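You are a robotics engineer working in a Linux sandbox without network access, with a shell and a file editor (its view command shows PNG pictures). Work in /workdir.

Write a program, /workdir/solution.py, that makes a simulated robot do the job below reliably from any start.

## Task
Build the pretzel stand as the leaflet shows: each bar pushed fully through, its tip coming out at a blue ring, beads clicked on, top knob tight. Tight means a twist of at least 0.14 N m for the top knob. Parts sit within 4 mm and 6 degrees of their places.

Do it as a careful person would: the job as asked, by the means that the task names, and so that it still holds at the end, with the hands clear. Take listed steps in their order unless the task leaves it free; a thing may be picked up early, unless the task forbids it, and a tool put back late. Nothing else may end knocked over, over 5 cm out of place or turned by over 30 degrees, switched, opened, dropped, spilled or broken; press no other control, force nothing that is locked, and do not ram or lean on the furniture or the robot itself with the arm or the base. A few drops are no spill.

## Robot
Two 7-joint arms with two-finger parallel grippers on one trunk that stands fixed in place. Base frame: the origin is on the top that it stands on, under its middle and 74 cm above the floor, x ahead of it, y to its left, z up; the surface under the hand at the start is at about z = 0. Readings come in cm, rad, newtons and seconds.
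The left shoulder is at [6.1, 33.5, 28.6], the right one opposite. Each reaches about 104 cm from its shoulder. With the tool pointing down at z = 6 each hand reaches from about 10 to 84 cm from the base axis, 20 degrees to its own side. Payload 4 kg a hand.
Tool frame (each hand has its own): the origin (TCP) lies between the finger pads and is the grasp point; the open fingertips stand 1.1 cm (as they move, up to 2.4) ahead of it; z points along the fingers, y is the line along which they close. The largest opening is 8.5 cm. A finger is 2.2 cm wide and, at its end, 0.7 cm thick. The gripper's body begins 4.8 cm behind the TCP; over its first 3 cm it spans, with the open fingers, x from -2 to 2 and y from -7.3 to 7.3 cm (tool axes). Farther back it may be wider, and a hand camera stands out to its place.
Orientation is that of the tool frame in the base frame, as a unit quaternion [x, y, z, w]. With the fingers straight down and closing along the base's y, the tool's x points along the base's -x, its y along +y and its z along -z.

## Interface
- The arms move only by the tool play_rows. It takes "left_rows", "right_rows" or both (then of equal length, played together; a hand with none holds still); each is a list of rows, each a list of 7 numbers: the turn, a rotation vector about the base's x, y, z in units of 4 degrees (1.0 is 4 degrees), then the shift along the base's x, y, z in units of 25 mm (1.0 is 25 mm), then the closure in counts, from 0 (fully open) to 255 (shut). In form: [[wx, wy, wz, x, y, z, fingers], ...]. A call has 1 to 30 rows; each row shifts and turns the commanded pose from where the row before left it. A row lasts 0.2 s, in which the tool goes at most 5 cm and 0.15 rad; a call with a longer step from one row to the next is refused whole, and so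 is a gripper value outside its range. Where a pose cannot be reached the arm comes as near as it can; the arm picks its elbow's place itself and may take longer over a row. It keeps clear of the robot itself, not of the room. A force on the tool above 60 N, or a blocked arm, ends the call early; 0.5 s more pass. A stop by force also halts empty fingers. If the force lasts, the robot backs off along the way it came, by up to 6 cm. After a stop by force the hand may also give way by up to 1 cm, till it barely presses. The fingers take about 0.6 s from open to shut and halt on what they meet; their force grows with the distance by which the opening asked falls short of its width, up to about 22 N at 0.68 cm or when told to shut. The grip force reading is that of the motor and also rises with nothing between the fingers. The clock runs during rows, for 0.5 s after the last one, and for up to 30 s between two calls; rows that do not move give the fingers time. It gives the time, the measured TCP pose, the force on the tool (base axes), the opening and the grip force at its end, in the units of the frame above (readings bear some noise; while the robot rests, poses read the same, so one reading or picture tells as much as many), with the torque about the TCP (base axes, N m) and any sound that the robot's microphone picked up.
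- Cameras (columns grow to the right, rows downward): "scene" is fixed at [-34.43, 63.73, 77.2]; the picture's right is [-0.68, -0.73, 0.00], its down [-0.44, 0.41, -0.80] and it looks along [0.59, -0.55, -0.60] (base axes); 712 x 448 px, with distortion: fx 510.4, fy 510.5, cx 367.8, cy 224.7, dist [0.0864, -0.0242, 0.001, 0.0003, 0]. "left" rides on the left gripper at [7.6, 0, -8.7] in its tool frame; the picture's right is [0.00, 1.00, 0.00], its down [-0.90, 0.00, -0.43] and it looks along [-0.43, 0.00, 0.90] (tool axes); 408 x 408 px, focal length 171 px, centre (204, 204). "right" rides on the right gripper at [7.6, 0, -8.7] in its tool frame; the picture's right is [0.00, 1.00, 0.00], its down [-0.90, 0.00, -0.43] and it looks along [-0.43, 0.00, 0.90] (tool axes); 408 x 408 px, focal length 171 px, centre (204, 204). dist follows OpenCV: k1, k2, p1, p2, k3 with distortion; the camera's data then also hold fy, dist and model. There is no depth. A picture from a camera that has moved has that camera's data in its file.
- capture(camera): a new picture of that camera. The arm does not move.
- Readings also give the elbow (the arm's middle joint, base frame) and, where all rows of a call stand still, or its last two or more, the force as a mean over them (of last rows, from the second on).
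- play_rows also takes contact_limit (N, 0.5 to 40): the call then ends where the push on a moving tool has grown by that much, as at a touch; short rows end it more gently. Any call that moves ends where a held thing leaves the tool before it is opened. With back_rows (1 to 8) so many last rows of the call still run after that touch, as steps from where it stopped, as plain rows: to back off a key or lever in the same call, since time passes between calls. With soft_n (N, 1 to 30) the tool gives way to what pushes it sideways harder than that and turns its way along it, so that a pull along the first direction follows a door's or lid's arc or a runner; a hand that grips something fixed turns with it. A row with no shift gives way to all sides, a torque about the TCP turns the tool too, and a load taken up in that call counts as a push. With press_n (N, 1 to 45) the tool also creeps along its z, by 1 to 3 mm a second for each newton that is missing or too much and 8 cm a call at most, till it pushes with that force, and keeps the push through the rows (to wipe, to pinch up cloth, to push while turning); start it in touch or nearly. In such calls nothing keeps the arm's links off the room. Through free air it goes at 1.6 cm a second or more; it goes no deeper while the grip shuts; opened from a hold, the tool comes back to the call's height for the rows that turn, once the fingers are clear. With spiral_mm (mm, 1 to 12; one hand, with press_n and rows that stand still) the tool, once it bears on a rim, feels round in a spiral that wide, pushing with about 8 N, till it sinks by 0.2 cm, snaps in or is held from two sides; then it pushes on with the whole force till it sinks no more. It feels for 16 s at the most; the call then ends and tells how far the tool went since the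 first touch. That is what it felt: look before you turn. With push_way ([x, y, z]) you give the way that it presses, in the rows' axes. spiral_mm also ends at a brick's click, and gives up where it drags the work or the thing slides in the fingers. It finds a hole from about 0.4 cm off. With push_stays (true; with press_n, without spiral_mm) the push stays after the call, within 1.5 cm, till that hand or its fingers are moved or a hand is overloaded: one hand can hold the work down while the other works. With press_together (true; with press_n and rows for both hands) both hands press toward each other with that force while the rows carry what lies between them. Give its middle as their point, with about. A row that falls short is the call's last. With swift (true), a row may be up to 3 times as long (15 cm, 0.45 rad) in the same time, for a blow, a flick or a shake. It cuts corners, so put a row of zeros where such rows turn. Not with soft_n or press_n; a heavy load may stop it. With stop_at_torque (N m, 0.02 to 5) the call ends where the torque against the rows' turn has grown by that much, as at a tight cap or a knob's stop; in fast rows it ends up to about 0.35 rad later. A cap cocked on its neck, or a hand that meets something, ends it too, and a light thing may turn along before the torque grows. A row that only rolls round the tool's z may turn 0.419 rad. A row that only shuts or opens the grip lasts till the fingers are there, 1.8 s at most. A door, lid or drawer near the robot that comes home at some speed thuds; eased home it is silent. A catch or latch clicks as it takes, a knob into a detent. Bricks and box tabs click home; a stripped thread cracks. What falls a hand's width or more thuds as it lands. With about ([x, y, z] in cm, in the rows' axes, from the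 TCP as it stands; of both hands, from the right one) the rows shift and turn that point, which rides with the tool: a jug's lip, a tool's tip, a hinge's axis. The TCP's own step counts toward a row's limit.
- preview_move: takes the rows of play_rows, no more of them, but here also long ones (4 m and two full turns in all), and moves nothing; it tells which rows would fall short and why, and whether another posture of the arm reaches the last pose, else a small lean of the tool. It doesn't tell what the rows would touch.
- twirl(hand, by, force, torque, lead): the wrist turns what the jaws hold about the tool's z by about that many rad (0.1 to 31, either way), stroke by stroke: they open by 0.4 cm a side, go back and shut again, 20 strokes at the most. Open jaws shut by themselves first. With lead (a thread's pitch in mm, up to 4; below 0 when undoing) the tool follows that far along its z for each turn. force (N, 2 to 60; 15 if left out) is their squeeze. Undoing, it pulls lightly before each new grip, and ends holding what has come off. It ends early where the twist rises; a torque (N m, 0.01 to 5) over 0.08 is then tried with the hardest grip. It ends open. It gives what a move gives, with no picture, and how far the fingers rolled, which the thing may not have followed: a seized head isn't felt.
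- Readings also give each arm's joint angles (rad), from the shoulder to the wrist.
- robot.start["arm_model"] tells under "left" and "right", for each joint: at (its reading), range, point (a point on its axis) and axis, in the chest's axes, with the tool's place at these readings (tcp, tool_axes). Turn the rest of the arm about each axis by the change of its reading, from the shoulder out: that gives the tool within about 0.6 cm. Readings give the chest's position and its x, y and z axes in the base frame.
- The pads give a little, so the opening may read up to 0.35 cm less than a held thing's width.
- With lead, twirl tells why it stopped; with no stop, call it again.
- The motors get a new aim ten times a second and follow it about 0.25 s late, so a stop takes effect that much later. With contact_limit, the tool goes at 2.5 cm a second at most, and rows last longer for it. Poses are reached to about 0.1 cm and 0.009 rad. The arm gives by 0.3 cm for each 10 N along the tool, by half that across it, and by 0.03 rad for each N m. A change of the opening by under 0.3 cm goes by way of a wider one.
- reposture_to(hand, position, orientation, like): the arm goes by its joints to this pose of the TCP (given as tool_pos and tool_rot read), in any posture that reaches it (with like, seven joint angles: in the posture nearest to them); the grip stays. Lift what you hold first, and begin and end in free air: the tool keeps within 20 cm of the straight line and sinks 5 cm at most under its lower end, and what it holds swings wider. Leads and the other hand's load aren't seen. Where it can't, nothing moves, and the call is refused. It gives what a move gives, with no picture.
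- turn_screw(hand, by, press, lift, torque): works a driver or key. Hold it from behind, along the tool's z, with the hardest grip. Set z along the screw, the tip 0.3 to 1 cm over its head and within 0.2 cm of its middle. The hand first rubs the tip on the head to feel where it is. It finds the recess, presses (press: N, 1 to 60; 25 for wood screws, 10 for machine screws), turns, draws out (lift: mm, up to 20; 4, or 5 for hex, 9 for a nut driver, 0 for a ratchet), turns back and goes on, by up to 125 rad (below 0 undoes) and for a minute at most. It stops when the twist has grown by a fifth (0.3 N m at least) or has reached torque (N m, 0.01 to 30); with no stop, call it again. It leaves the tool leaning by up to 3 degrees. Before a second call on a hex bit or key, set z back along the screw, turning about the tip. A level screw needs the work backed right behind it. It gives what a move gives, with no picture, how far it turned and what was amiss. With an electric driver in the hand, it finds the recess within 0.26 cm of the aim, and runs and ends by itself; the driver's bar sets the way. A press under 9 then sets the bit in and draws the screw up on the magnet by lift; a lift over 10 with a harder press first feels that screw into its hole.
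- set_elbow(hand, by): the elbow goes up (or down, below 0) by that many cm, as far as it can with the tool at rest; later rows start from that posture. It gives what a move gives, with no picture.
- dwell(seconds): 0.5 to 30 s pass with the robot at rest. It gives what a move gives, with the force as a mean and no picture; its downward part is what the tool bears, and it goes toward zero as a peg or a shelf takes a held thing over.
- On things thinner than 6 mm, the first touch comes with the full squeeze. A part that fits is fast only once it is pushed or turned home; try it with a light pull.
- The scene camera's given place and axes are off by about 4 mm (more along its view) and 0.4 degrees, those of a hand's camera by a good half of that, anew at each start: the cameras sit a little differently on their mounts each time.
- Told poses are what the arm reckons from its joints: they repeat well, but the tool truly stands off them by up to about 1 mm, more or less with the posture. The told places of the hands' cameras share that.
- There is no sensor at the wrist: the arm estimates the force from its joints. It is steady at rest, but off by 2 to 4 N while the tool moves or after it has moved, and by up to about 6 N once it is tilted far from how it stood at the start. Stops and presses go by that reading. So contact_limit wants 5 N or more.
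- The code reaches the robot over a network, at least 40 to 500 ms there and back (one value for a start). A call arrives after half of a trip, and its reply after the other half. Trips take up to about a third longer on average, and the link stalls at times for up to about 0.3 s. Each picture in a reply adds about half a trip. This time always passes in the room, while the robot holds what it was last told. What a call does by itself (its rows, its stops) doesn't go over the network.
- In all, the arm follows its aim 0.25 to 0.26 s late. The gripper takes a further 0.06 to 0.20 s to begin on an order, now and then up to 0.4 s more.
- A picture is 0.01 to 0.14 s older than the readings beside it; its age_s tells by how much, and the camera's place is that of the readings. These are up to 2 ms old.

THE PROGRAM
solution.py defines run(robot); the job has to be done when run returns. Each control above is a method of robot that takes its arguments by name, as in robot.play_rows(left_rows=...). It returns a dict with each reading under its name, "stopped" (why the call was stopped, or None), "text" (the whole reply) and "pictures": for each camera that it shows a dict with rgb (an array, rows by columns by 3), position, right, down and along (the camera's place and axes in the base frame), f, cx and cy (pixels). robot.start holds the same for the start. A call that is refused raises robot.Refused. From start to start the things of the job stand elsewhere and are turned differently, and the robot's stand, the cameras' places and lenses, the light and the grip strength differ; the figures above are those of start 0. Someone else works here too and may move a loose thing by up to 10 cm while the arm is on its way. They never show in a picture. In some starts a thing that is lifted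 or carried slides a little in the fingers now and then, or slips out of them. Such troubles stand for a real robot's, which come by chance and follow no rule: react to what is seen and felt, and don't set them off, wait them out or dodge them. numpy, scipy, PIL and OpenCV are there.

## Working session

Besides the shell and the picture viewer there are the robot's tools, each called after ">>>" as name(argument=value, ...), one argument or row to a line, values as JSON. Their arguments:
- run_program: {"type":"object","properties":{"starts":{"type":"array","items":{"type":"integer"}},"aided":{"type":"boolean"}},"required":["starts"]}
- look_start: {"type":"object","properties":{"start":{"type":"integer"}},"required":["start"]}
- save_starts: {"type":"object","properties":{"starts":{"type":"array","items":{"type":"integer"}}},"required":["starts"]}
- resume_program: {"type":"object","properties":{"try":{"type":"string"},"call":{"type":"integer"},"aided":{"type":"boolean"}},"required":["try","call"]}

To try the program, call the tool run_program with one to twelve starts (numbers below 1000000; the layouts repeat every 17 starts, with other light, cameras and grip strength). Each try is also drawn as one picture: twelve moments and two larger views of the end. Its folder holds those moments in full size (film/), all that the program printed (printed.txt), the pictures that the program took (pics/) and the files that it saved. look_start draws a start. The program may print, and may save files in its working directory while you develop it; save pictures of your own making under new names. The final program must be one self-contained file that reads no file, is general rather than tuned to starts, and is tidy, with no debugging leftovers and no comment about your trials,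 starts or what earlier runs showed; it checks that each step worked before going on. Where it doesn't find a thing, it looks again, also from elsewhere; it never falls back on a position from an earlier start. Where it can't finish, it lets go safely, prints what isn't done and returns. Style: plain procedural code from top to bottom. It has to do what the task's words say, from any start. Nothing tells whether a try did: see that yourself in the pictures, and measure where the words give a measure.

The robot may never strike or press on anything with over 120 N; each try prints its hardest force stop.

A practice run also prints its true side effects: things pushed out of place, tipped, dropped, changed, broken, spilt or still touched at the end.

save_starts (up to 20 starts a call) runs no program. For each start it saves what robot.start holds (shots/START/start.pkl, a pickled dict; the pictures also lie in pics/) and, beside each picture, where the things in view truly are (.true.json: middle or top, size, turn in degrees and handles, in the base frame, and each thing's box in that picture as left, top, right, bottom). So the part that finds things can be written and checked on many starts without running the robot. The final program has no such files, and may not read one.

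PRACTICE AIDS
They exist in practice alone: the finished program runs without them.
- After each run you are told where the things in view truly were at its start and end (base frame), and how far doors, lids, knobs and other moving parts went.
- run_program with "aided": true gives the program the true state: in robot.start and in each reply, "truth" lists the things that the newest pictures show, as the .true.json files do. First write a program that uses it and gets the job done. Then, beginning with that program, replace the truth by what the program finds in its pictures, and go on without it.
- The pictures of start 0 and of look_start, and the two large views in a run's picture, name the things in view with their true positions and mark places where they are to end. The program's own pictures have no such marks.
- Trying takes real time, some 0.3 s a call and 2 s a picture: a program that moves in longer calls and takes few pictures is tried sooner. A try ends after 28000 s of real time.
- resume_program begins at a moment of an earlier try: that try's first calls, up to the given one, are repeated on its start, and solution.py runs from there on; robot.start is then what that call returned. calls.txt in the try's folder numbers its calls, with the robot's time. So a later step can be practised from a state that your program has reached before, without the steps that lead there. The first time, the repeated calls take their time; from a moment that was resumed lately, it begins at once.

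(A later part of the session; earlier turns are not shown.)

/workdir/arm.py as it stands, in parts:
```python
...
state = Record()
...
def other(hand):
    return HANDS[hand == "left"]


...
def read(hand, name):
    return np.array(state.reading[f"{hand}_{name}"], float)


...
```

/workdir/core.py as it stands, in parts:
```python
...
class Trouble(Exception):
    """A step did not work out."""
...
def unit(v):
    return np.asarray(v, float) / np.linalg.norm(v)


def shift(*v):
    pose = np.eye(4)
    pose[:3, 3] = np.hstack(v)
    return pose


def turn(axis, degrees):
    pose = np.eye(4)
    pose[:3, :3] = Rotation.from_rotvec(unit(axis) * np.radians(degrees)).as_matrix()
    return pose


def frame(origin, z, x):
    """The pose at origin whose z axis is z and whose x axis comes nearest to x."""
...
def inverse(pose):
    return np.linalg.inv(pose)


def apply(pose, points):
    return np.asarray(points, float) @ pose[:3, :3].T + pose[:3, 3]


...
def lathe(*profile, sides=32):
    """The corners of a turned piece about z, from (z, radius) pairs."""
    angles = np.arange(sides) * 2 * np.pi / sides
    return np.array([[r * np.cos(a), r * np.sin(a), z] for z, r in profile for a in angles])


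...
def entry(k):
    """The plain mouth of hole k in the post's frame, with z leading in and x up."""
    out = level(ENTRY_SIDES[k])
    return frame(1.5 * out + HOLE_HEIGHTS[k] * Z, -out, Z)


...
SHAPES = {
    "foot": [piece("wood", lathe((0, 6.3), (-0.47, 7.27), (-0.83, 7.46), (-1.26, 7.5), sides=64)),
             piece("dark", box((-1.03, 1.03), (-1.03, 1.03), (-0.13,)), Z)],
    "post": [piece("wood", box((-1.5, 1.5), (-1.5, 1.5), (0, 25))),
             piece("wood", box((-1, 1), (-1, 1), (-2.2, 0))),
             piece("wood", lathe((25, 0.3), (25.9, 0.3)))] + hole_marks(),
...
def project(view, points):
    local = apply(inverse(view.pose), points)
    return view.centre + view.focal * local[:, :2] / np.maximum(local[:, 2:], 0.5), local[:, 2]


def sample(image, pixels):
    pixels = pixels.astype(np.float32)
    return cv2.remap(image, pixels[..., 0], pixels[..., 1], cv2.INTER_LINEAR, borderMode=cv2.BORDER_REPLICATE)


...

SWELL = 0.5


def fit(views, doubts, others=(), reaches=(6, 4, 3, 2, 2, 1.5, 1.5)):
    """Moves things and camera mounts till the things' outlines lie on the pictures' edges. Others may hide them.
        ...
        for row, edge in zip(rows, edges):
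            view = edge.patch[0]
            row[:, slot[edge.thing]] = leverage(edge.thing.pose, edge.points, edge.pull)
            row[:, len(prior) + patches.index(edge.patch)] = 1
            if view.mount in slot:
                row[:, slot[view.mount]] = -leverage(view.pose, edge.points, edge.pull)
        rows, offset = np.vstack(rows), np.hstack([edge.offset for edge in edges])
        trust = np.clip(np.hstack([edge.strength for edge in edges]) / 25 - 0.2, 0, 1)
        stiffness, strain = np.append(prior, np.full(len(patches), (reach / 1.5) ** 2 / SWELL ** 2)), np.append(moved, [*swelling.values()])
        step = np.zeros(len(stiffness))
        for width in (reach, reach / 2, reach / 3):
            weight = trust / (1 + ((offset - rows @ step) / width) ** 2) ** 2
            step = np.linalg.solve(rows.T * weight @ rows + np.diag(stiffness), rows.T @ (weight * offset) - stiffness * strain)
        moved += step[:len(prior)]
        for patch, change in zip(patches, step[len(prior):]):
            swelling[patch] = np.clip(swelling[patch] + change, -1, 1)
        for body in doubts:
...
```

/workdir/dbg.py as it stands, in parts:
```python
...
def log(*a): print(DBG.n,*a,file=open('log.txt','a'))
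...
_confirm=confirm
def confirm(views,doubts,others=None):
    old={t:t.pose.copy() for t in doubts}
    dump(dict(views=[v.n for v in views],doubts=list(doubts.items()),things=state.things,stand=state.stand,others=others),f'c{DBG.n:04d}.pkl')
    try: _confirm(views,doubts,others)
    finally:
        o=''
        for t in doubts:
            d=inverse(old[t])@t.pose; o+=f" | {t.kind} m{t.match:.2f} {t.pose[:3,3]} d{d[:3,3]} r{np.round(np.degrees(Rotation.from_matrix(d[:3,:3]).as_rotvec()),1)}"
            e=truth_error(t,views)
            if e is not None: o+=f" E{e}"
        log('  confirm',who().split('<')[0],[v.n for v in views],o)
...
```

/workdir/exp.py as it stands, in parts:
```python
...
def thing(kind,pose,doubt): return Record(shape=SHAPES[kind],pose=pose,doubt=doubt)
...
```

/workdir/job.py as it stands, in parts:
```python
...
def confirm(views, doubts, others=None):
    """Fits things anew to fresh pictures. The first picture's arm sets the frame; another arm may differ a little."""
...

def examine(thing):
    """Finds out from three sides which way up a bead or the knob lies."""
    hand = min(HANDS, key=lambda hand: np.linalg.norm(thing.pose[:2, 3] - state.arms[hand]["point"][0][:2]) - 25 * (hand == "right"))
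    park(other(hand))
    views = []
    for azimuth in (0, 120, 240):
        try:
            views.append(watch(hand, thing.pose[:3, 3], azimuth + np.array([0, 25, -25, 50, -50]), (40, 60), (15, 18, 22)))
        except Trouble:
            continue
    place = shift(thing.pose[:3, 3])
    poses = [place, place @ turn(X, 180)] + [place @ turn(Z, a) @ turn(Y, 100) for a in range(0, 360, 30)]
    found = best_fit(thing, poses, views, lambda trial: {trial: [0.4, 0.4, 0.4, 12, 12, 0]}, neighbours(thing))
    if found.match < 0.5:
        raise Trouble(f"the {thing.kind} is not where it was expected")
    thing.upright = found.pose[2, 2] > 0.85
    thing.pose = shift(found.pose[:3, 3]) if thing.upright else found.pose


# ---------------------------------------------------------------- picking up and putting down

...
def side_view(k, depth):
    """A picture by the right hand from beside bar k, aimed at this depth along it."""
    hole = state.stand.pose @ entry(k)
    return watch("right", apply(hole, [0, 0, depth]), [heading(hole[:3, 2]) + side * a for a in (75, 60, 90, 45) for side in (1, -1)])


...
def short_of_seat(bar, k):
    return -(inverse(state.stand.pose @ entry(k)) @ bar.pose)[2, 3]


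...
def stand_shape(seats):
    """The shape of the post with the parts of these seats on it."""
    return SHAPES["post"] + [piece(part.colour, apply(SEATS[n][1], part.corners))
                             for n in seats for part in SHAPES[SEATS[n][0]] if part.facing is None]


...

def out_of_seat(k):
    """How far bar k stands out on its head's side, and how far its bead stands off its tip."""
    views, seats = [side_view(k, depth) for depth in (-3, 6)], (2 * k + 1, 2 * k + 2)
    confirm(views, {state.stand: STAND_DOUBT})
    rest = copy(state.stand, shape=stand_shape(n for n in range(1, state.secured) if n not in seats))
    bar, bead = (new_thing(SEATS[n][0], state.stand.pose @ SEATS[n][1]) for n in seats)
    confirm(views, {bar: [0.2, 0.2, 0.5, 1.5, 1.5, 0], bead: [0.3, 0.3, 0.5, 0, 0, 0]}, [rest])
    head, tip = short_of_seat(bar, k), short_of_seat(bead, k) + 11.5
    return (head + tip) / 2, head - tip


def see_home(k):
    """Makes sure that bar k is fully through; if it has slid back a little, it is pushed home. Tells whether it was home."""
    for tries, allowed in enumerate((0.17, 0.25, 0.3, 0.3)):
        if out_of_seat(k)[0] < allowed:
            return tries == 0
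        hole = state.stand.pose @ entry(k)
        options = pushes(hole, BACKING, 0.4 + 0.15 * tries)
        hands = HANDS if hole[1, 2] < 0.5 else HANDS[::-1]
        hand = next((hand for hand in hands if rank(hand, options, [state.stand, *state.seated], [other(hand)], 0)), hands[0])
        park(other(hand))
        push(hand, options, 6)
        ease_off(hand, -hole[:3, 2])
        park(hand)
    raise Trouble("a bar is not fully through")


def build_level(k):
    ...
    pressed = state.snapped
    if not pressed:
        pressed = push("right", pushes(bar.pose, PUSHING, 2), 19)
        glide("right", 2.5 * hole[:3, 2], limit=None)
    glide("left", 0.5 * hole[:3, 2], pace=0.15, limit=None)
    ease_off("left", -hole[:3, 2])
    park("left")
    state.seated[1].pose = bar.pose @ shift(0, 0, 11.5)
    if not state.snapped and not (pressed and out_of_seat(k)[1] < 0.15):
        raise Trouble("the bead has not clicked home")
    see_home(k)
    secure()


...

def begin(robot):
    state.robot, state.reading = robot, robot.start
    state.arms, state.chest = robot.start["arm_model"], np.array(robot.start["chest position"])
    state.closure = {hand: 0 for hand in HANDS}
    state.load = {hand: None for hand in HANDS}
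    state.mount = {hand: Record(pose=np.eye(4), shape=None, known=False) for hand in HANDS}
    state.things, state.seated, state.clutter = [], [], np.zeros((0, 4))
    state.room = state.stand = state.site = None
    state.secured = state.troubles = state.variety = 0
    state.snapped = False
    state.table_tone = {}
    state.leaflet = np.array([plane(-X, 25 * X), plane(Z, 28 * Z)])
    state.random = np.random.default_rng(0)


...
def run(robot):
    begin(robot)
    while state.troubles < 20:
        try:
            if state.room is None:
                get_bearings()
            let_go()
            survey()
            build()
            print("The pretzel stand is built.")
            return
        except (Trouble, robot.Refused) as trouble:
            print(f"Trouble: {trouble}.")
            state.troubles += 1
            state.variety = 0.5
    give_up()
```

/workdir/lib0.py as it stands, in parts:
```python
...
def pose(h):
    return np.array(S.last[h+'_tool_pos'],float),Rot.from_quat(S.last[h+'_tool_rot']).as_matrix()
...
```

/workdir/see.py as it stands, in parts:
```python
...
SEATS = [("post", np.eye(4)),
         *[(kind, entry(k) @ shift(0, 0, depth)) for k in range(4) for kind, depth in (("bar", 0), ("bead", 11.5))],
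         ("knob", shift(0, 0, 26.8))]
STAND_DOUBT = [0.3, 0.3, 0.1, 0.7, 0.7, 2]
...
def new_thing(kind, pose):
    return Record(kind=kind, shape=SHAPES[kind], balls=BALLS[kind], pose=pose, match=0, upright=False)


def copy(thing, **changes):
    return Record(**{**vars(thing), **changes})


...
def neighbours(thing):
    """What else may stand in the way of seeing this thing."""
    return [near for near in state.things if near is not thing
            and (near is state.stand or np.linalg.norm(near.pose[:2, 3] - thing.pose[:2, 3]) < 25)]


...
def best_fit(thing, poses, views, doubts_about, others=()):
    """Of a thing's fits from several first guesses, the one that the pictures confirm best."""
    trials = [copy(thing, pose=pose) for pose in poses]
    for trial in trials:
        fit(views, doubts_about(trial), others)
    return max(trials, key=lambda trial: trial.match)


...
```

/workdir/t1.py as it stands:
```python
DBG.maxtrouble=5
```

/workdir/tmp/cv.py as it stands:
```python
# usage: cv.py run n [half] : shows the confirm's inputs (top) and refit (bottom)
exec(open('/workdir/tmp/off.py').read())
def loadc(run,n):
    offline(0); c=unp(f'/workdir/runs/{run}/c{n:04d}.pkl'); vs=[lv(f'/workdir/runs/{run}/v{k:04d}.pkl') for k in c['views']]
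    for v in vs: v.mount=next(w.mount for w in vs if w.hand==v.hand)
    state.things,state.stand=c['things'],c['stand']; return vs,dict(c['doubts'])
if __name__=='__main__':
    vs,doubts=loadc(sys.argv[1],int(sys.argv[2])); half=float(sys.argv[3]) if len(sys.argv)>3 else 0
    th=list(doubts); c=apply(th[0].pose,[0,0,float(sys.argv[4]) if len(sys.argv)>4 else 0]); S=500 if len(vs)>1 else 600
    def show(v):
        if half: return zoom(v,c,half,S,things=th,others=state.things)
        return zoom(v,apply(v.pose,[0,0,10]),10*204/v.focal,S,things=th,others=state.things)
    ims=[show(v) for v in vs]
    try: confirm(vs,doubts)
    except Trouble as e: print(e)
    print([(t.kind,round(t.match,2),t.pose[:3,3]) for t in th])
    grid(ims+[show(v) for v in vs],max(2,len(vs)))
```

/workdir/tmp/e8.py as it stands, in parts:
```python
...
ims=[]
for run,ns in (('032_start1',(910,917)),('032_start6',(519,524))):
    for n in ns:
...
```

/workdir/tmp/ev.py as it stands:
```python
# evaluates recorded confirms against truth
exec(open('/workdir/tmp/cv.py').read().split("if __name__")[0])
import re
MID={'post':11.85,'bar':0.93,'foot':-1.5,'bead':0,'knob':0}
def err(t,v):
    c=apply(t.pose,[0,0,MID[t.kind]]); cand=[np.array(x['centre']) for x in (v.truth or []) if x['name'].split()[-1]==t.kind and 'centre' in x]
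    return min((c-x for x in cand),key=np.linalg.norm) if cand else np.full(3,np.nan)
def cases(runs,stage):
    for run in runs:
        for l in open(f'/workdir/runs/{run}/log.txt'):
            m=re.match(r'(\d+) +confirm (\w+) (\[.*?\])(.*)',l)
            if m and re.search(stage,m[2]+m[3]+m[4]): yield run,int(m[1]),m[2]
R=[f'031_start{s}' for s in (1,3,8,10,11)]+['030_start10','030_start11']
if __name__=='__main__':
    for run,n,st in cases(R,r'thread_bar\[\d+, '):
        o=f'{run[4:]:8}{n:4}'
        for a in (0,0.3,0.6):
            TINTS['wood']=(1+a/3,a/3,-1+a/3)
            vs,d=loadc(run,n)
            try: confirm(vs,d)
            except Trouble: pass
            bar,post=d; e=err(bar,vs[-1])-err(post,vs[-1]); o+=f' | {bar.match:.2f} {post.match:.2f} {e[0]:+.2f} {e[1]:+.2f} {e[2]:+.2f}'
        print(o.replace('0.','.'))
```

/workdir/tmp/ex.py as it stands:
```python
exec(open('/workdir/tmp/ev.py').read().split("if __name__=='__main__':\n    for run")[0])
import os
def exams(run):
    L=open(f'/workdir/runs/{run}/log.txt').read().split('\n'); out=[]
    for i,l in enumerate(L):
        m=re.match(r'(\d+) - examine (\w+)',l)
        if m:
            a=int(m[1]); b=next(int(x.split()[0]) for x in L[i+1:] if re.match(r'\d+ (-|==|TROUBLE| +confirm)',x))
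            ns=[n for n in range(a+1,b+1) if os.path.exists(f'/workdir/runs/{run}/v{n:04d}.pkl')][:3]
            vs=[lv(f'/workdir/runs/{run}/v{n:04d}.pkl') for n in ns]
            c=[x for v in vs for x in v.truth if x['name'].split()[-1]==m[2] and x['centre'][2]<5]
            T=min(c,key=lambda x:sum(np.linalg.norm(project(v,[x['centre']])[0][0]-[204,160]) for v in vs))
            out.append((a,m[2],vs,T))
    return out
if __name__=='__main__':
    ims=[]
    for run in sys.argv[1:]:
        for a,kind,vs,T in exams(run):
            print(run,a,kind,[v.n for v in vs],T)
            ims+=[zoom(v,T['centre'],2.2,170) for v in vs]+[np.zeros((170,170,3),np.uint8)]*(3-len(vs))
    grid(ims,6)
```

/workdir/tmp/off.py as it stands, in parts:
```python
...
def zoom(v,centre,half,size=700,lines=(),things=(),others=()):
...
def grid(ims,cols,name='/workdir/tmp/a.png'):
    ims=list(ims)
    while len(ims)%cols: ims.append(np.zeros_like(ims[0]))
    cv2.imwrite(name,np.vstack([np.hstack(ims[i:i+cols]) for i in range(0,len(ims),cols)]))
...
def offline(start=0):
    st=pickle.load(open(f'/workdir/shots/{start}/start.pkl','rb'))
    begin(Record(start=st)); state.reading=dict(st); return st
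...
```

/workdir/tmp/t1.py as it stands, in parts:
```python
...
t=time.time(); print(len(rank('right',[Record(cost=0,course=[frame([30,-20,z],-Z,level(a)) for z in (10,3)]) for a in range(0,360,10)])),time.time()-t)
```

```bash
cd /workdir && export OMP_NUM_THREADS=1 OPENBLAS_NUM_THREADS=1; cat > tmp/ev6.py <<'E'
exec(open('/workdir/tmp/ev.py').read().split("if __name__=='__main__':\n    for run")[0])
R=[f'032_start{s}' for s in (1,3,6,10,11,13)]
res=[]
for run in R:
  for l in open(f'/workdir/runs/{run}/log.txt'):
    m=re.match(r'(\d+) +OUT (\d)',l)
    if not m: continue
    n,k=int(m[1]),int(m[2]); row=[]
    for sel in ([0,1],[1],[0]):
        vs,d=loadc(run,n); c=unp(f'/workdir/runs/{run}/c{n:04d}.pkl'); vs=[vs[i] for i in sel]
        sec=1+len([p for p in state.stand.shape[len(SHAPES['post']):] if p.colour=='blue'])*2
        try:
            confirm(vs,{state.stand:STAND_DOUBT})
            rest=copy(state.stand,shape=stand_shape(i for i in range(1,max(sec,2*k+3)) if i!=2*k+2))
            bead=new_thing('bead',state.stand.pose@SEATS[2*k+2][1])
            confirm(vs,{bead:[0.3,0.3,0.5,0,0,0]},[rest]); o=short_of_seat(bead,k)+11.5; loc=apply(inverse(state.stand.pose@entry(k)),bead.pose[:3,3])
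        except Trouble as e: o=np.nan; loc=np.zeros(3)
        row+=[o,bead.match]
    T=[x for v in loadc(run,n)[0] for x in v.truth]; post=next(x for x in T if 'post' in x['name'])
    b=[x for x in T if 'bead' in x['name'] and abs(x['centre'][2]-13.5-4*k)<1]; bar=[x for x in T if 'hanging' in x['name'] and abs(x['centre'][2]-13.5-4*k)<1]
    tb=10-np.hypot(*(np.array(b[0]['centre'])-post['centre'])[:2]) if b else np.nan; tr=np.hypot(*(np.array(bar[0]['centre'])-post['centre'])[:2])-.55 if bar else np.nan
    print(run,n,k,sec,np.round(row,2),'true',round(tb,2),round(tr,2)); res.append(row+[tb,tr])
res=np.array(res); print(np.nanmean(res,0),np.nanstd(res,0))
E
python3 tmp/ev6.py | sed 's/ 0\./ ./g; s/-0\./-./g; s/032_start//'
```

```text
1 261 0 1 [ .01  .99 -.07  1.   -.11  .98] true -.01 .05
1 372 1 3 [-.01  1.    .01  1.   -.02  1.  ] true -.11 -.05
1 474 2 5 [-.    .98 -.01  1.   -.04  .98] true -.1 -.05
1 936 3 7 [-.02  .99 -.03  1.   -.    .99] true -.0 .06
1 1005 0 9 [-.01  .99 -.01  1.   -.02  1.  ] true -.0 .06
1 1016 1 9 [0.05 .77 .07 .69 .01 .8 ] true .1 .15
1 1025 2 9 [-.02  .84  .01  1.    .03  .75] true -.01 .05
1 1032 3 9 [-.06  .77 -.01  .74 -.03  .78] true -.01 .05
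3 415 0 1 [0.15 .98 .17 1.   .04 .98] true .19 .25
6 326 0 1 [0.15 .91 .15 .86 .05 .96] true .1 .15
6 545 1 3 [-.15  .85  .09  .8  -.1   .83] true -.0 .05
6 666 2 5 [-.02  1.   -.01  1.    .01  1.  ] true -.1 -.05
10 291 0 1 [-.04  .87 -.04  1.   -.28  .84] true .1 .15
10 398 1 3 [-.09  .98 -.08  1.   -.14  .98] true -.1 .05
10 504 2 5 [-.04  1.   -.04  1.   -.02  .98] true -.1 -.05
10 623 3 7 [-.06  .94 -.07  1.   -.05  .91] true -.1 -.05
10 679 0 9 [ .04  .97  .08  1.   -.02  .92] true .09 .15
10 687 1 9 [-.03  .84  .    .84  .    .79] true -.02 .05
10 695 2 9 [-.02  .88  .    .77  .01  .98] true -.01 .05
10 699 3 9 [-.01  .96 -.02  1.   -.02  .97] true -.02 .05
11 213 0 1 [0.11 .84 .08 1.   .02 .85] true .1 .15
11 322 1 3 [0.02 .73 .12 .69 .1  .76] true -.0 .05
11 428 2 5 [-.05  .96 -.1   1.   -.04  .94] true -.1 -.05
11 599 3 7 [0.05 .97 .05 1.   .06 .93] true -.1 -.05
11 737 0 9 [0.02 1.   .06 1.   .01 1.  ] true -.02 .06
11 743 1 9 [0.1  .94 .11 .65 .03 .91] true .18 .16
11 751 2 9 [ .02  .7  -.02  .77 -.08  .82] true -.03 .05
11 760 3 9 [-.01  .84 -.02  .98  .13  .79] true -.02 .06
13 200 0 1 [-.05  .9  -.1   .94 -.08  .93] true -.0 .05
13 321 1 3 [-.04  .62 -.    .62 -.07  .62] true -.01 .05
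13 445 2 5 [-.05  .92 -.03  .93 -.02  .91] true -.0 .05
13 567 3 7 [-.05  .88 -.03  .93  .    .8 ] true -.0 .05
13 627 0 9 [ .    .91  .03  .91 -.01  .91] true -.0 .05
13 633 1 9 [0.02 .79 .   .68 .05 .85] true -.0 .05
13 642 2 9 [-.    .72  .01  .91  .06  .66] true -.0 .05
13 649 3 9 [ .01  .6   .02  .74 -.    .62] true -.0 .05
13 668 3 9 [-.07  .6  -.07  .81  .01  .6 ] true -.1 -.05
13 684 3 9 [-.06  .58 -.05  .72 -.    .6 ] true -.11 -.04
13 699 0 9 [-.03  .95  .03  .9   .06  .95] true -.01 .05
13 708 1 9 [0.04 .71 .07 .55 .05 .84] true -.01 .05
13 730 1 9 [ .02  .63  .05  .59 -.04  .68] true -.11 -.05
13 753 1 9 [-.02  .71 -.04  .62 -.02  .82] true -.12 -.05
13 763 2 9 [0.03 .71 .03 .91 .1  .68] true -.01 .06
13 770 3 9 [-.09  .62 -.05  .82 -.02  .6 ] true -.01 .05
13 783 3 9 [-.04  .58 -.06  .7  -.01  .62] true -.02 .05
13 799 3 9 [-.06  .6  -.04  .79 -.01  .6 ] true -.12 -.05
13 812 0 9 [-.05  .91  .01  .9  -.05  .92] true -.02 .05
13 820 1 9 [0.02 .66 .03 .56 .01 .7 ] true -.02 .05
13 841 1 9 [-.02  .78 -.03  .62 -.01  .89] true -.12 -.05
13 851 2 9 [0.03 .8  .02 .94 .09 .72] true -.01 .06
13 858 3 9 [-.01  .58 -.02  .68 -.01  .6 ] true -.02 .05
13 872 3 9 [-.05  .59 -.21  .85 -.01  .62] true -.02 -.05
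13 887 3 9 [-.04  .57 -.06  .69 -.    .6 ] true -.02 -.05
[-.01  .82 -.    .85 -.01  .83 -.02  .04] [0.06 .15 .07 .15 .06 .14 .07 .07]
```

```bash
cd /workdir && export OMP_NUM_THREADS=1 OPENBLAS_NUM_THREADS=1; cat > tmp/e8.py <<'E'
exec(open('/workdir/tmp/ev.py').read().split("if __name__=='__main__':\n    for run")[0])
ims=[]
for run,n,k in (('032_start13',649,3),('032_start13',708,1),('032_start11',751,2)):
    vs,d=loadc(run,n)
    confirm(vs,{state.stand:STAND_DOUBT})
    rest=copy(state.stand,shape=stand_shape(i for i in range(1,9) if i!=2*k+2))
    bead=new_thing('bead',state.stand.pose@SEATS[2*k+2][1])
    confirm(vs,{bead:[0.3,0.3,0.5,0,0,0]},[rest])
    ims+=[zoom(v,bead.pose[:3,3],3,200,things=[bead],others=[rest]) for v in vs]
grid(ims,6)
E
python3 tmp/e8.py
```

```text
(no output)
```

View /workdir/tmp/a.png

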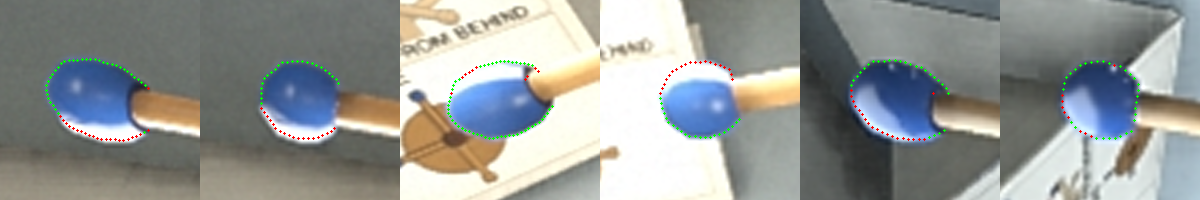

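```bash
cd /workdir && python3 - <<'E'
s=open('job.py').read()
a=s.index('def examine(thing):'); b=s.index('# ---------------------------------------------------------------- picking up')
s=s[:a]+'''def find_bore(thing, views):
    """The side on which a bead or the knob shows its bore as a dark spot, or None."""
    ways = lathe(*[(np.sin(a), np.cos(a)) for a in np.radians(range(-40, 90, 8))], sides=45)
    centre, darkest, bore = thing.pose[:3, 3], 0.45, None
    for view in views:
        light = cv2.GaussianBlur(view.rgb.max(2), (0, 0), 0.8) + 3
        pixels, depth = project(view, centre + (thing.balls[0, 3] - 0.15) * ways)
        shades = sample(light / cv2.morphologyEx(light, cv2.MORPH_CLOSE, np.ones((9, 9))), pixels[None])[0]
        shades[(ways @ unit(view.pose[:3, 3] - centre) < 0.3) | (sample(view.cover, pixels[None])[0] < depth)] = 1
        if shades.min() < darkest:
            darkest, bore = shades.min(), ways[shades.argmin()]
    return bore


def examine(thing):
    """Finds out from three sides which way up a bead or the knob lies."""
    hand = "left" if thing.pose[1, 3] > 15 else "right"
    park(other(hand))
    views = []
    for azimuth in (0, 120, 240):
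        with suppress(Trouble):
            views.append(watch(hand, thing.pose[:3, 3], azimuth + np.array([0, 25, -25, 50, -50]), (40, 60), (15, 18, 22)))
    fit(views, {thing: [0.4, 0.4, 0.4, 0, 0, 0]}, neighbours(thing))
    place, bore = shift(thing.pose[:3, 3]), find_bore(thing, views)
    poses = [place] + [place @ turn(Z, a) @ turn(Y, 65) for a in range(0, 360, 45)]
    if bore is not None:
        poses = [frame(place[:3, 3], -bore, X + 0.1 * Y)]
    found = best_fit(thing, poses, views, lambda trial: {trial: [0.4, 0.4, 0.4, 12, 12, 0]}, neighbours(thing))
    if found.match < 0.5:
        raise Trouble(f"the {thing.kind} is not where it was expected")
    thing.upright = found.pose[2, 2] > 0.85
    thing.pose = shift(found.pose[:3, 3]) if thing.upright else found.pose


'''+s[b:]
a=s.index('def out_of_seat(k):'); b=s.index('def see_home(k):')
s=s[:a]+'''def out_of_seat(k):
    """How far the bead of bar k stands in from its place, as it does when the bar has slid back."""
    views, seat = [side_view(k, depth) for depth in (-3, 6)], 2 * k + 2
    confirm(views, {state.stand: STAND_DOUBT})
    rest = copy(state.stand, shape=stand_shape(n for n in range(1, max(state.secured, seat)) if n != seat))
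    bead = new_thing("bead", state.stand.pose @ SEATS[seat][1])
    confirm(views, {bead: [0.3, 0.3, 0.5, 0, 0, 0]}, [rest])
    return short_of_seat(bead, k) + 11.5


'''+s[b:]
s=s.replace("if out_of_seat(k)[0] < allowed:","if out_of_seat(k) < allowed:")
s=s.replace("not (pressed and out_of_seat(k)[1] < 0.15)","not (pressed and out_of_seat(k) > -0.2)")
open('job.py','w').write(s)
s=open('core.py').read()
s=s.replace('''SWELL = 0.5


def fit''','''def fit''').replace("(reach / 1.5) ** 2 / SWELL ** 2","(reach / 0.75) ** 2")
open('core.py','w').write(s)
E
grep -n "0.75) \*\* 2" core.py; export OMP_NUM_THREADS=1 OPENBLAS_NUM_THREADS=1; cat > tmp/ex4.py <<'E'
exec(open('/workdir/tmp/ex.py').read().split("if __name__=='__main__':\n    ims")[0])
for run in sys.argv[1:]:
    for a,kind,vs,T in exams(run):
        offline(0); t=new_thing(kind,shift(np.array(T['centre'])+[.3,-.2,0]))
        for v in vs: v.mount=vs[0].mount
        it=iter(vs)
        def watch(*a):
            try: return next(it)
            except StopIteration: raise Trouble()
        park=lambda h:0
        try: examine(t); print(run,a,kind,'tilt',T['tilt'],'->',t.upright,round(np.degrees(np.arccos(t.pose[2,2]))),t.pose[:3,3]-T['centre'])
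        except Trouble as e: print(run,a,kind,T['tilt'],e)
E
python3 tmp/ex4.py 032_start1 032_start11
```

```text
266:        stiffness, strain = np.append(prior, np.full(len(patches), (reach / 0.75) ** 2)), np.append(moved, [*swelling.values()])
032_start1 485 bead tilt 138 -> False 139 [-0.05 -0.01  0.04]
032_start1 662 bead tilt 138 -> False 136 [-0.01  0.02  0.04]
032_start1 694 bead tilt 180 -> False 178 [ 0.03 -0.05 -0.02]
032_start1 735 bead tilt 180 -> False 179 [ 0.02 -0.01 -0.01]
032_start1 768 bead tilt 81 -> False 77 [ 0.02  0.1  -0.04]
032_start1 803 bead tilt 0 -> True 0 [ 0.02  0.03 -0.05]
032_start11 638 knob tilt 97 -> False 98 [-0.09 -0.03  0.1 ]
032_start11 669 knob tilt 0 -> True 0 [-0.01 -0.03  0.09]
```

```bash
cd /workdir && python3 - <<'E'
s=open('job.py').read()
s=s.replace('''    begin(robot)
    while state.troubles < 20:
''','''    begin(robot)
    setbacks = defaultdict(int)
    while setbacks[state.secured] < 8 and state.troubles < 24:
''')
s=s.replace('''            state.troubles += 1
''','''            setbacks[state.secured] += 1
            state.troubles += 1
''')
open('job.py','w').write(s)
s=open('dbg.py').read()
s=s.replace('''    try: _confirm(views,doubts,others)
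''','''    for t in doubts: t.match=-1
    try: _confirm(views,doubts,others)
''')
open('dbg.py','w').write(s)
E
export OMP_NUM_THREADS=1 OPENBLAS_NUM_THREADS=1; PUSH=1 python3 tmp/dry.py 4 9 && ./mk.sh core.py arm.py see.py job.py dbg.py t1.py
```

```text
   !! row short left [ 0.62  0.83 -0.07  0.34  0.05  1.98  2.5 ] ['<module>', 'glide', '<genexpr>']
4 OK site (array([33. ,  1.9]), 90) calls 830 t 1568 cpu 33
  - shift_aside ['bar'] 464 40
  - shift_aside ['knob'] 860 45
9 OK site (array([35.1,  1.9]), 90) calls 897 t 1709 cpu 27
built
```

>>> run_program(
  starts=[21,26,31,16,41,46],
  aided=true,
)

```text
start 21: the program ran to its end; ended at 1366 s after 588 calls; force stops 0; side effects: none; picture: runs/033_start21/film.png
truly, at the start (base frame, cm): round foot middle [15.4, -18.3, 1.5], turned 178.0 degrees; square post middle [45.1, -30.6, 1.5], turned -102.0 degrees; hanging bar middle [21.3, 25.1, 2.0], turned -169.0 degrees; hanging bar middle [26.3, 26.0, 2.0], turned 11.0 degrees; hanging bar middle [31.4, 27.0, 2.0], turned 11.0 degrees; hanging bar middle [36.5, 28.0, 2.0], turned 11.0 degrees; end bead middle [30.0, -38.6, 1.1], turned 154.0 degrees; end bead middle [21.4, -37.6, 1.1], turned -159.0 degrees; end bead middle [31.9, -31.4, 1.1], turned -86.0 degrees; end bead middle [35.4, -48.4, 1.1], turned -169.0 degrees; top knob middle [30.7, -24.2, 1.8], turned 179.0 degrees; leaflet middle [56.9, 29.8, 13.3], turned -89.0 degrees
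truly, at the end (base frame, cm): round foot middle [33.0, 0.9, 1.5], turned 176.0 degrees; square post middle [33.0, 0.9, 14.9], turned 177.0 degrees; hanging bar middle [33.1, 1.7, 25.5], turned -17.0 degrees; hanging bar middle [32.3, 0.9, 21.5], turned 86.0 degrees; hanging bar middle [33.0, 0.3, 17.5], turned 177.0 degrees; hanging bar middle [33.6, 0.9, 13.5], turned -93.0 degrees; end bead middle [42.9, 0.4, 21.6], turned -93.0 degrees; end bead middle [33.5, 10.9, 17.5], turned -1.0 degrees; end bead middle [23.0, 1.4, 13.5], turned 87.0 degrees; top knob middle [33.0, 0.9, 29.8], turned -143.0 degrees; bar rest middle [28.7, 27.0, 1.0], turned -79.0 degrees; leaflet middle [56.9, 29.8, 13.3], turned -89.0 degrees
The pretzel stand is built.

start 26: the program ran to its end; ended at 1557 s after 727 calls; force stops 0; side effects: none; picture: runs/033_start26/film.png
truly, at the start (base frame, cm): round foot middle [17.5, -6.2, 1.5], turned -47.0 degrees; square post middle [43.9, -15.3, 1.5], turned -90.0 degrees; hanging bar middle [23.9, 22.0, 2.0], turned -153.0 degrees; hanging bar middle [28.4, 24.3, 2.0], turned 27.0 degrees; hanging bar middle [33.0, 26.7, 2.0], turned 27.0 degrees; hanging bar middle [37.6, 29.1, 2.0], turned 27.0 degrees; end bead middle [18.8, -21.8, 1.1], turned 95.0 degrees; end bead middle [36.4, -28.1, 1.1], turned -68.0 degrees; end bead middle [35.1, -36.0, 1.1], turned -93.0 degrees; end bead middle [34.5, -48.6, 1.1], turned 88.0 degrees; top knob middle [29.2, -27.3, 1.8], turned 166.0 degrees; bar rest middle [30.5, 25.9, 1.0], turned -63.0 degrees; leaflet middle [59.4, 28.6, 13.3], turned -89.0 degrees
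truly, at the end (base frame, cm): round foot middle [34.5, 0.3, 1.5], turned -4.0 degrees; square post middle [34.5, 0.3, 14.9], turned 177.0 degrees; hanging bar middle [33.8, 0.4, 21.5], turned -92.0 degrees; hanging bar middle [34.5, 1.0, 25.5], turned -3.0 degrees; hanging bar middle [34.5, -0.2, 17.5], turned 177.0 degrees; hanging bar middle [35.2, 0.3, 13.5], turned -100.0 degrees; end bead middle [34.0, -9.6, 25.5], turned 177.0 degrees; end bead middle [24.6, 0.7, 13.6], turned -93.0 degrees; end bead middle [34.9, 10.4, 17.5], turned 178.0 degrees; end bead middle [44.4, 0.0, 21.5], turned -92.0 degrees; top knob middle [34.5, 0.3, 29.8], turned -137.0 degrees; bar rest middle [30.6, 25.9, 1.0], turned -63.0 degrees; leaflet middle [59.4, 28.6, 13.3], turned -89.0 degrees
Trouble: the post is not where it was expected.
Trouble: the knob slipped in the right hand.
The pretzel stand is built.

start 31: the program ran to its end; ended at 1339 s after 618 calls; force stops 0; side effects: none; picture: runs/033_start31/film.png
truly, at the start (base frame, cm): round foot middle [26.0, 22.8, 1.5], turned -180.0 degrees; square post middle [44.1, 2.6, 1.5], turned -101.0 degrees; hanging bar middle [25.2, 44.8, 2.0], turned -167.0 degrees; hanging bar middle [30.1, 46.0, 2.0], turned 13.0 degrees; hanging bar middle [35.2, 47.2, 2.0], turned 13.0 degrees; hanging bar middle [40.3, 48.4, 2.0], turned 13.0 degrees; end bead middle [16.1, 0.6, 1.1], turned -60.0 degrees; end bead middle [30.6, -4.0, 1.1], turned 66.0 degrees; end bead middle [12.7, -9.3, 1.1], turned -90.0 degrees; end bead middle [8.8, -11.5, 1.1], turned 92.0 degrees; top knob middle [31.1, -12.9, 1.8], turned -114.0 degrees; leaflet middle [58.0, 47.6, 13.3], turned -90.0 degrees; bar rest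 middle [32.7, 47.0, 1.0], turned -77.0 degrees
truly, at the end (base frame, cm): round foot middle [36.7, 4.3, 1.5], turned -94.0 degrees; square post middle [36.7, 4.3, 14.9], turned 175.0 degrees; hanging bar middle [36.7, 5.0, 25.5], turned -176.0 degrees; hanging bar middle [36.0, 4.4, 21.5], turned 85.0 degrees; hanging bar middle [36.6, 3.7, 17.5], turned -5.0 degrees; hanging bar middle [37.4, 4.3, 13.5], turned -95.0 degrees; end bead middle [37.5, 14.3, 17.5], turned 175.0 degrees; end bead middle [26.8, 5.1, 13.5], turned -95.0 degrees; end bead middle [46.6, 3.5, 21.5], turned 85.0 degrees; end bead middle [35.9, -5.6, 25.8], turned 175.0 degrees; top knob middle [36.7, 4.3, 29.8], turned -99.0 degrees; bar rest middle [32.6, 47.0, 1.0], turned -77.0 degrees; leaflet middle [58.0, 47.6, 13.3], turned -90.0 degrees
The pretzel stand is built.

start 16: the program ran to its end; ended at 1372 s after 586 calls; force stops 0; side effects: none; picture: runs/033_start16/film.png
truly, at the start (base frame, cm): round foot middle [23.3, -11.3, 1.5], turned 21.0 degrees; square post middle [49.1, -21.1, 1.5], turned -105.0 degrees; hanging bar middle [23.2, 28.9, 2.0], turned 170.0 degrees; hanging bar middle [28.2, 28.0, 2.0], turned -10.0 degrees; hanging bar middle [33.4, 27.2, 2.0], turned -10.0 degrees; hanging bar middle [38.5, 26.3, 2.0], turned -10.0 degrees; end bead middle [37.3, -19.0, 1.1], turned 40.0 degrees; end bead middle [13.6, -29.4, 1.1], turned 151.0 degrees; end bead middle [20.3, -31.1, 1.1], turned 82.0 degrees; end bead middle [32.5, -51.2, 1.1], turned 173.0 degrees; top knob middle [31.5, -29.3, 1.8], turned 130.0 degrees; bar rest middle [30.9, 28.0, 1.0], turned -100.0 degrees; leaflet middle [59.5, 32.7, 13.3], turned -91.0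 degrees
truly, at the end (base frame, cm): round foot middle [34.9, 0.5, 1.5], turned 87.0 degrees; square post middle [34.9, 0.5, 14.9], turned 179.0 degrees; hanging bar middle [35.0, 1.1, 25.5], turned -175.0 degrees; hanging bar middle [34.3, 0.5, 21.5], turned 89.0 degrees; hanging bar middle [34.9, -0.2, 17.5], turned 176.0 degrees; hanging bar middle [35.5, 0.4, 13.5], turned -91.0 degrees; end bead middle [24.9, 0.6, 13.5], turned 89.0 degrees; end bead middle [44.9, 0.3, 21.5], turned -91.0 degrees; end bead middle [35.0, 10.4, 17.5], turned 0.0 degrees; top knob middle [34.9, 0.5, 29.8], turned 169.0 degrees; bar rest middle [30.9, 28.0, 1.0], turned -100.0 degrees; leaflet middle [59.5, 32.7, 13.3], turned -91.0 degrees
The pretzel stand is built.

start 41: the program ran to its end; ended at 1289 s after 587 calls; force stops 0; side effects: none; picture: runs/033_start41/film.png
truly, at the start (base frame, cm): round foot middle [17.5, -5.0, 1.5], turned 9.0 degrees; square post middle [47.4, -14.4, 1.5], turned -88.0 degrees; hanging bar middle [21.7, 31.0, 2.0], turned 150.0 degrees; hanging bar middle [26.1, 28.5, 2.0], turned -30.0 degrees; hanging bar middle [30.6, 25.9, 2.0], turned -30.0 degrees; hanging bar middle [35.1, 23.3, 2.0], turned -30.0 degrees; end bead middle [17.0, -31.0, 1.1], turned 11.0 degrees; end bead middle [27.2, -36.0, 1.1], turned -84.0 degrees; end bead middle [16.9, -40.2, 1.1], turned -150.0 degrees; end bead middle [31.3, -37.7, 1.1], turned -86.0 degrees; top knob middle [32.9, -30.0, 1.8], turned 49.0 degrees; leaflet middle [56.7, 29.9, 13.3], turned -98.0 degrees
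truly, at the end (base frame, cm): round foot middle [34.8, -3.1, 1.5], turned -3.0 degrees; square post middle [34.8, -3.1, 14.9], turned 179.0 degrees; hanging bar middle [34.8, -2.5, 25.5], turned 179.0 degrees; hanging bar middle [34.3, -3.1, 21.5], turned 88.0 degrees; hanging bar middle [34.8, -3.7, 17.5], turned 179.0 degrees; hanging bar middle [35.5, -3.1, 13.5], turned -92.0 degrees; end bead middle [44.9, -3.2, 21.5], turned -92.0 degrees; end bead middle [35.1, 6.9, 17.5], turned 179.0 degrees; end bead middle [24.9, -2.9, 13.5], turned -91.0 degrees; top knob middle [34.8, -3.1, 29.8], turned 89.0 degrees; bar rest middle [28.6, 27.5, 1.0], turned -120.0 degrees; leaflet middle [56.7, 29.9, 13.3], turned -98.0 degrees
The pretzel stand is built.

start 46: the program ran to its end; ended at 1366 s after 610 calls; force stops 0; side effects: none; picture: runs/033_start46/film.png
truly, at the start (base frame, cm): round foot middle [21.3, 15.9, 1.5], turned 77.0 degrees; square post middle [44.2, 2.6, 1.5], turned -79.0 degrees; hanging bar middle [24.2, 46.9, 2.0], turned 169.0 degrees; hanging bar middle [29.1, 46.0, 2.0], turned -11.0 degrees; hanging bar middle [34.2, 45.0, 2.0], turned -11.0 degrees; hanging bar middle [39.3, 44.0, 2.0], turned -11.0 degrees; end bead middle [19.8, -5.1, 1.1], turned -128.0 degrees; end bead middle [13.8, -5.4, 1.1], turned -99.0 degrees; end bead middle [6.2, -9.6, 1.1], turned 10.0 degrees; end bead middle [24.1, -21.5, 1.1], turned -155.0 degrees; top knob middle [26.4, -2.5, 1.8], turned 101.0 degrees; leaflet middle [57.3, 45.9, 13.3], turned -80.0 degrees; bar rest middle [31.8, 45.9, 1.0], turned -101.0 degrees
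truly, at the end (base frame, cm): round foot middle [36.3, 3.2, 1.5], turned 85.0 degrees; square post middle [36.3, 3.2, 14.9], turned 176.0 degrees; hanging bar middle [36.3, 3.9, 25.5], turned 177.0 degrees; hanging bar middle [35.6, 3.2, 21.5], turned 85.0 degrees; hanging bar middle [36.2, 2.6, 17.5], turned 175.0 degrees; hanging bar middle [36.9, 3.1, 13.5], turned -96.0 degrees; end bead middle [36.9, 13.2, 17.5], turned 176.0 degrees; end bead middle [46.2, 2.5, 21.5], turned 86.0 degrees; end bead middle [35.6, -6.7, 25.5], turned 175.0 degrees; end bead middle [26.3, 3.8, 13.5], turned 87.0 degrees; top knob middle [36.3, 3.2, 29.8], turned 64.0 degrees; bar rest middle [31.8, 45.9, 1.0], turned -101.0 degrees; leaflet middle [57.3, 45.9, 13.3], turned -80.0 degrees
The pretzel stand is built.
```

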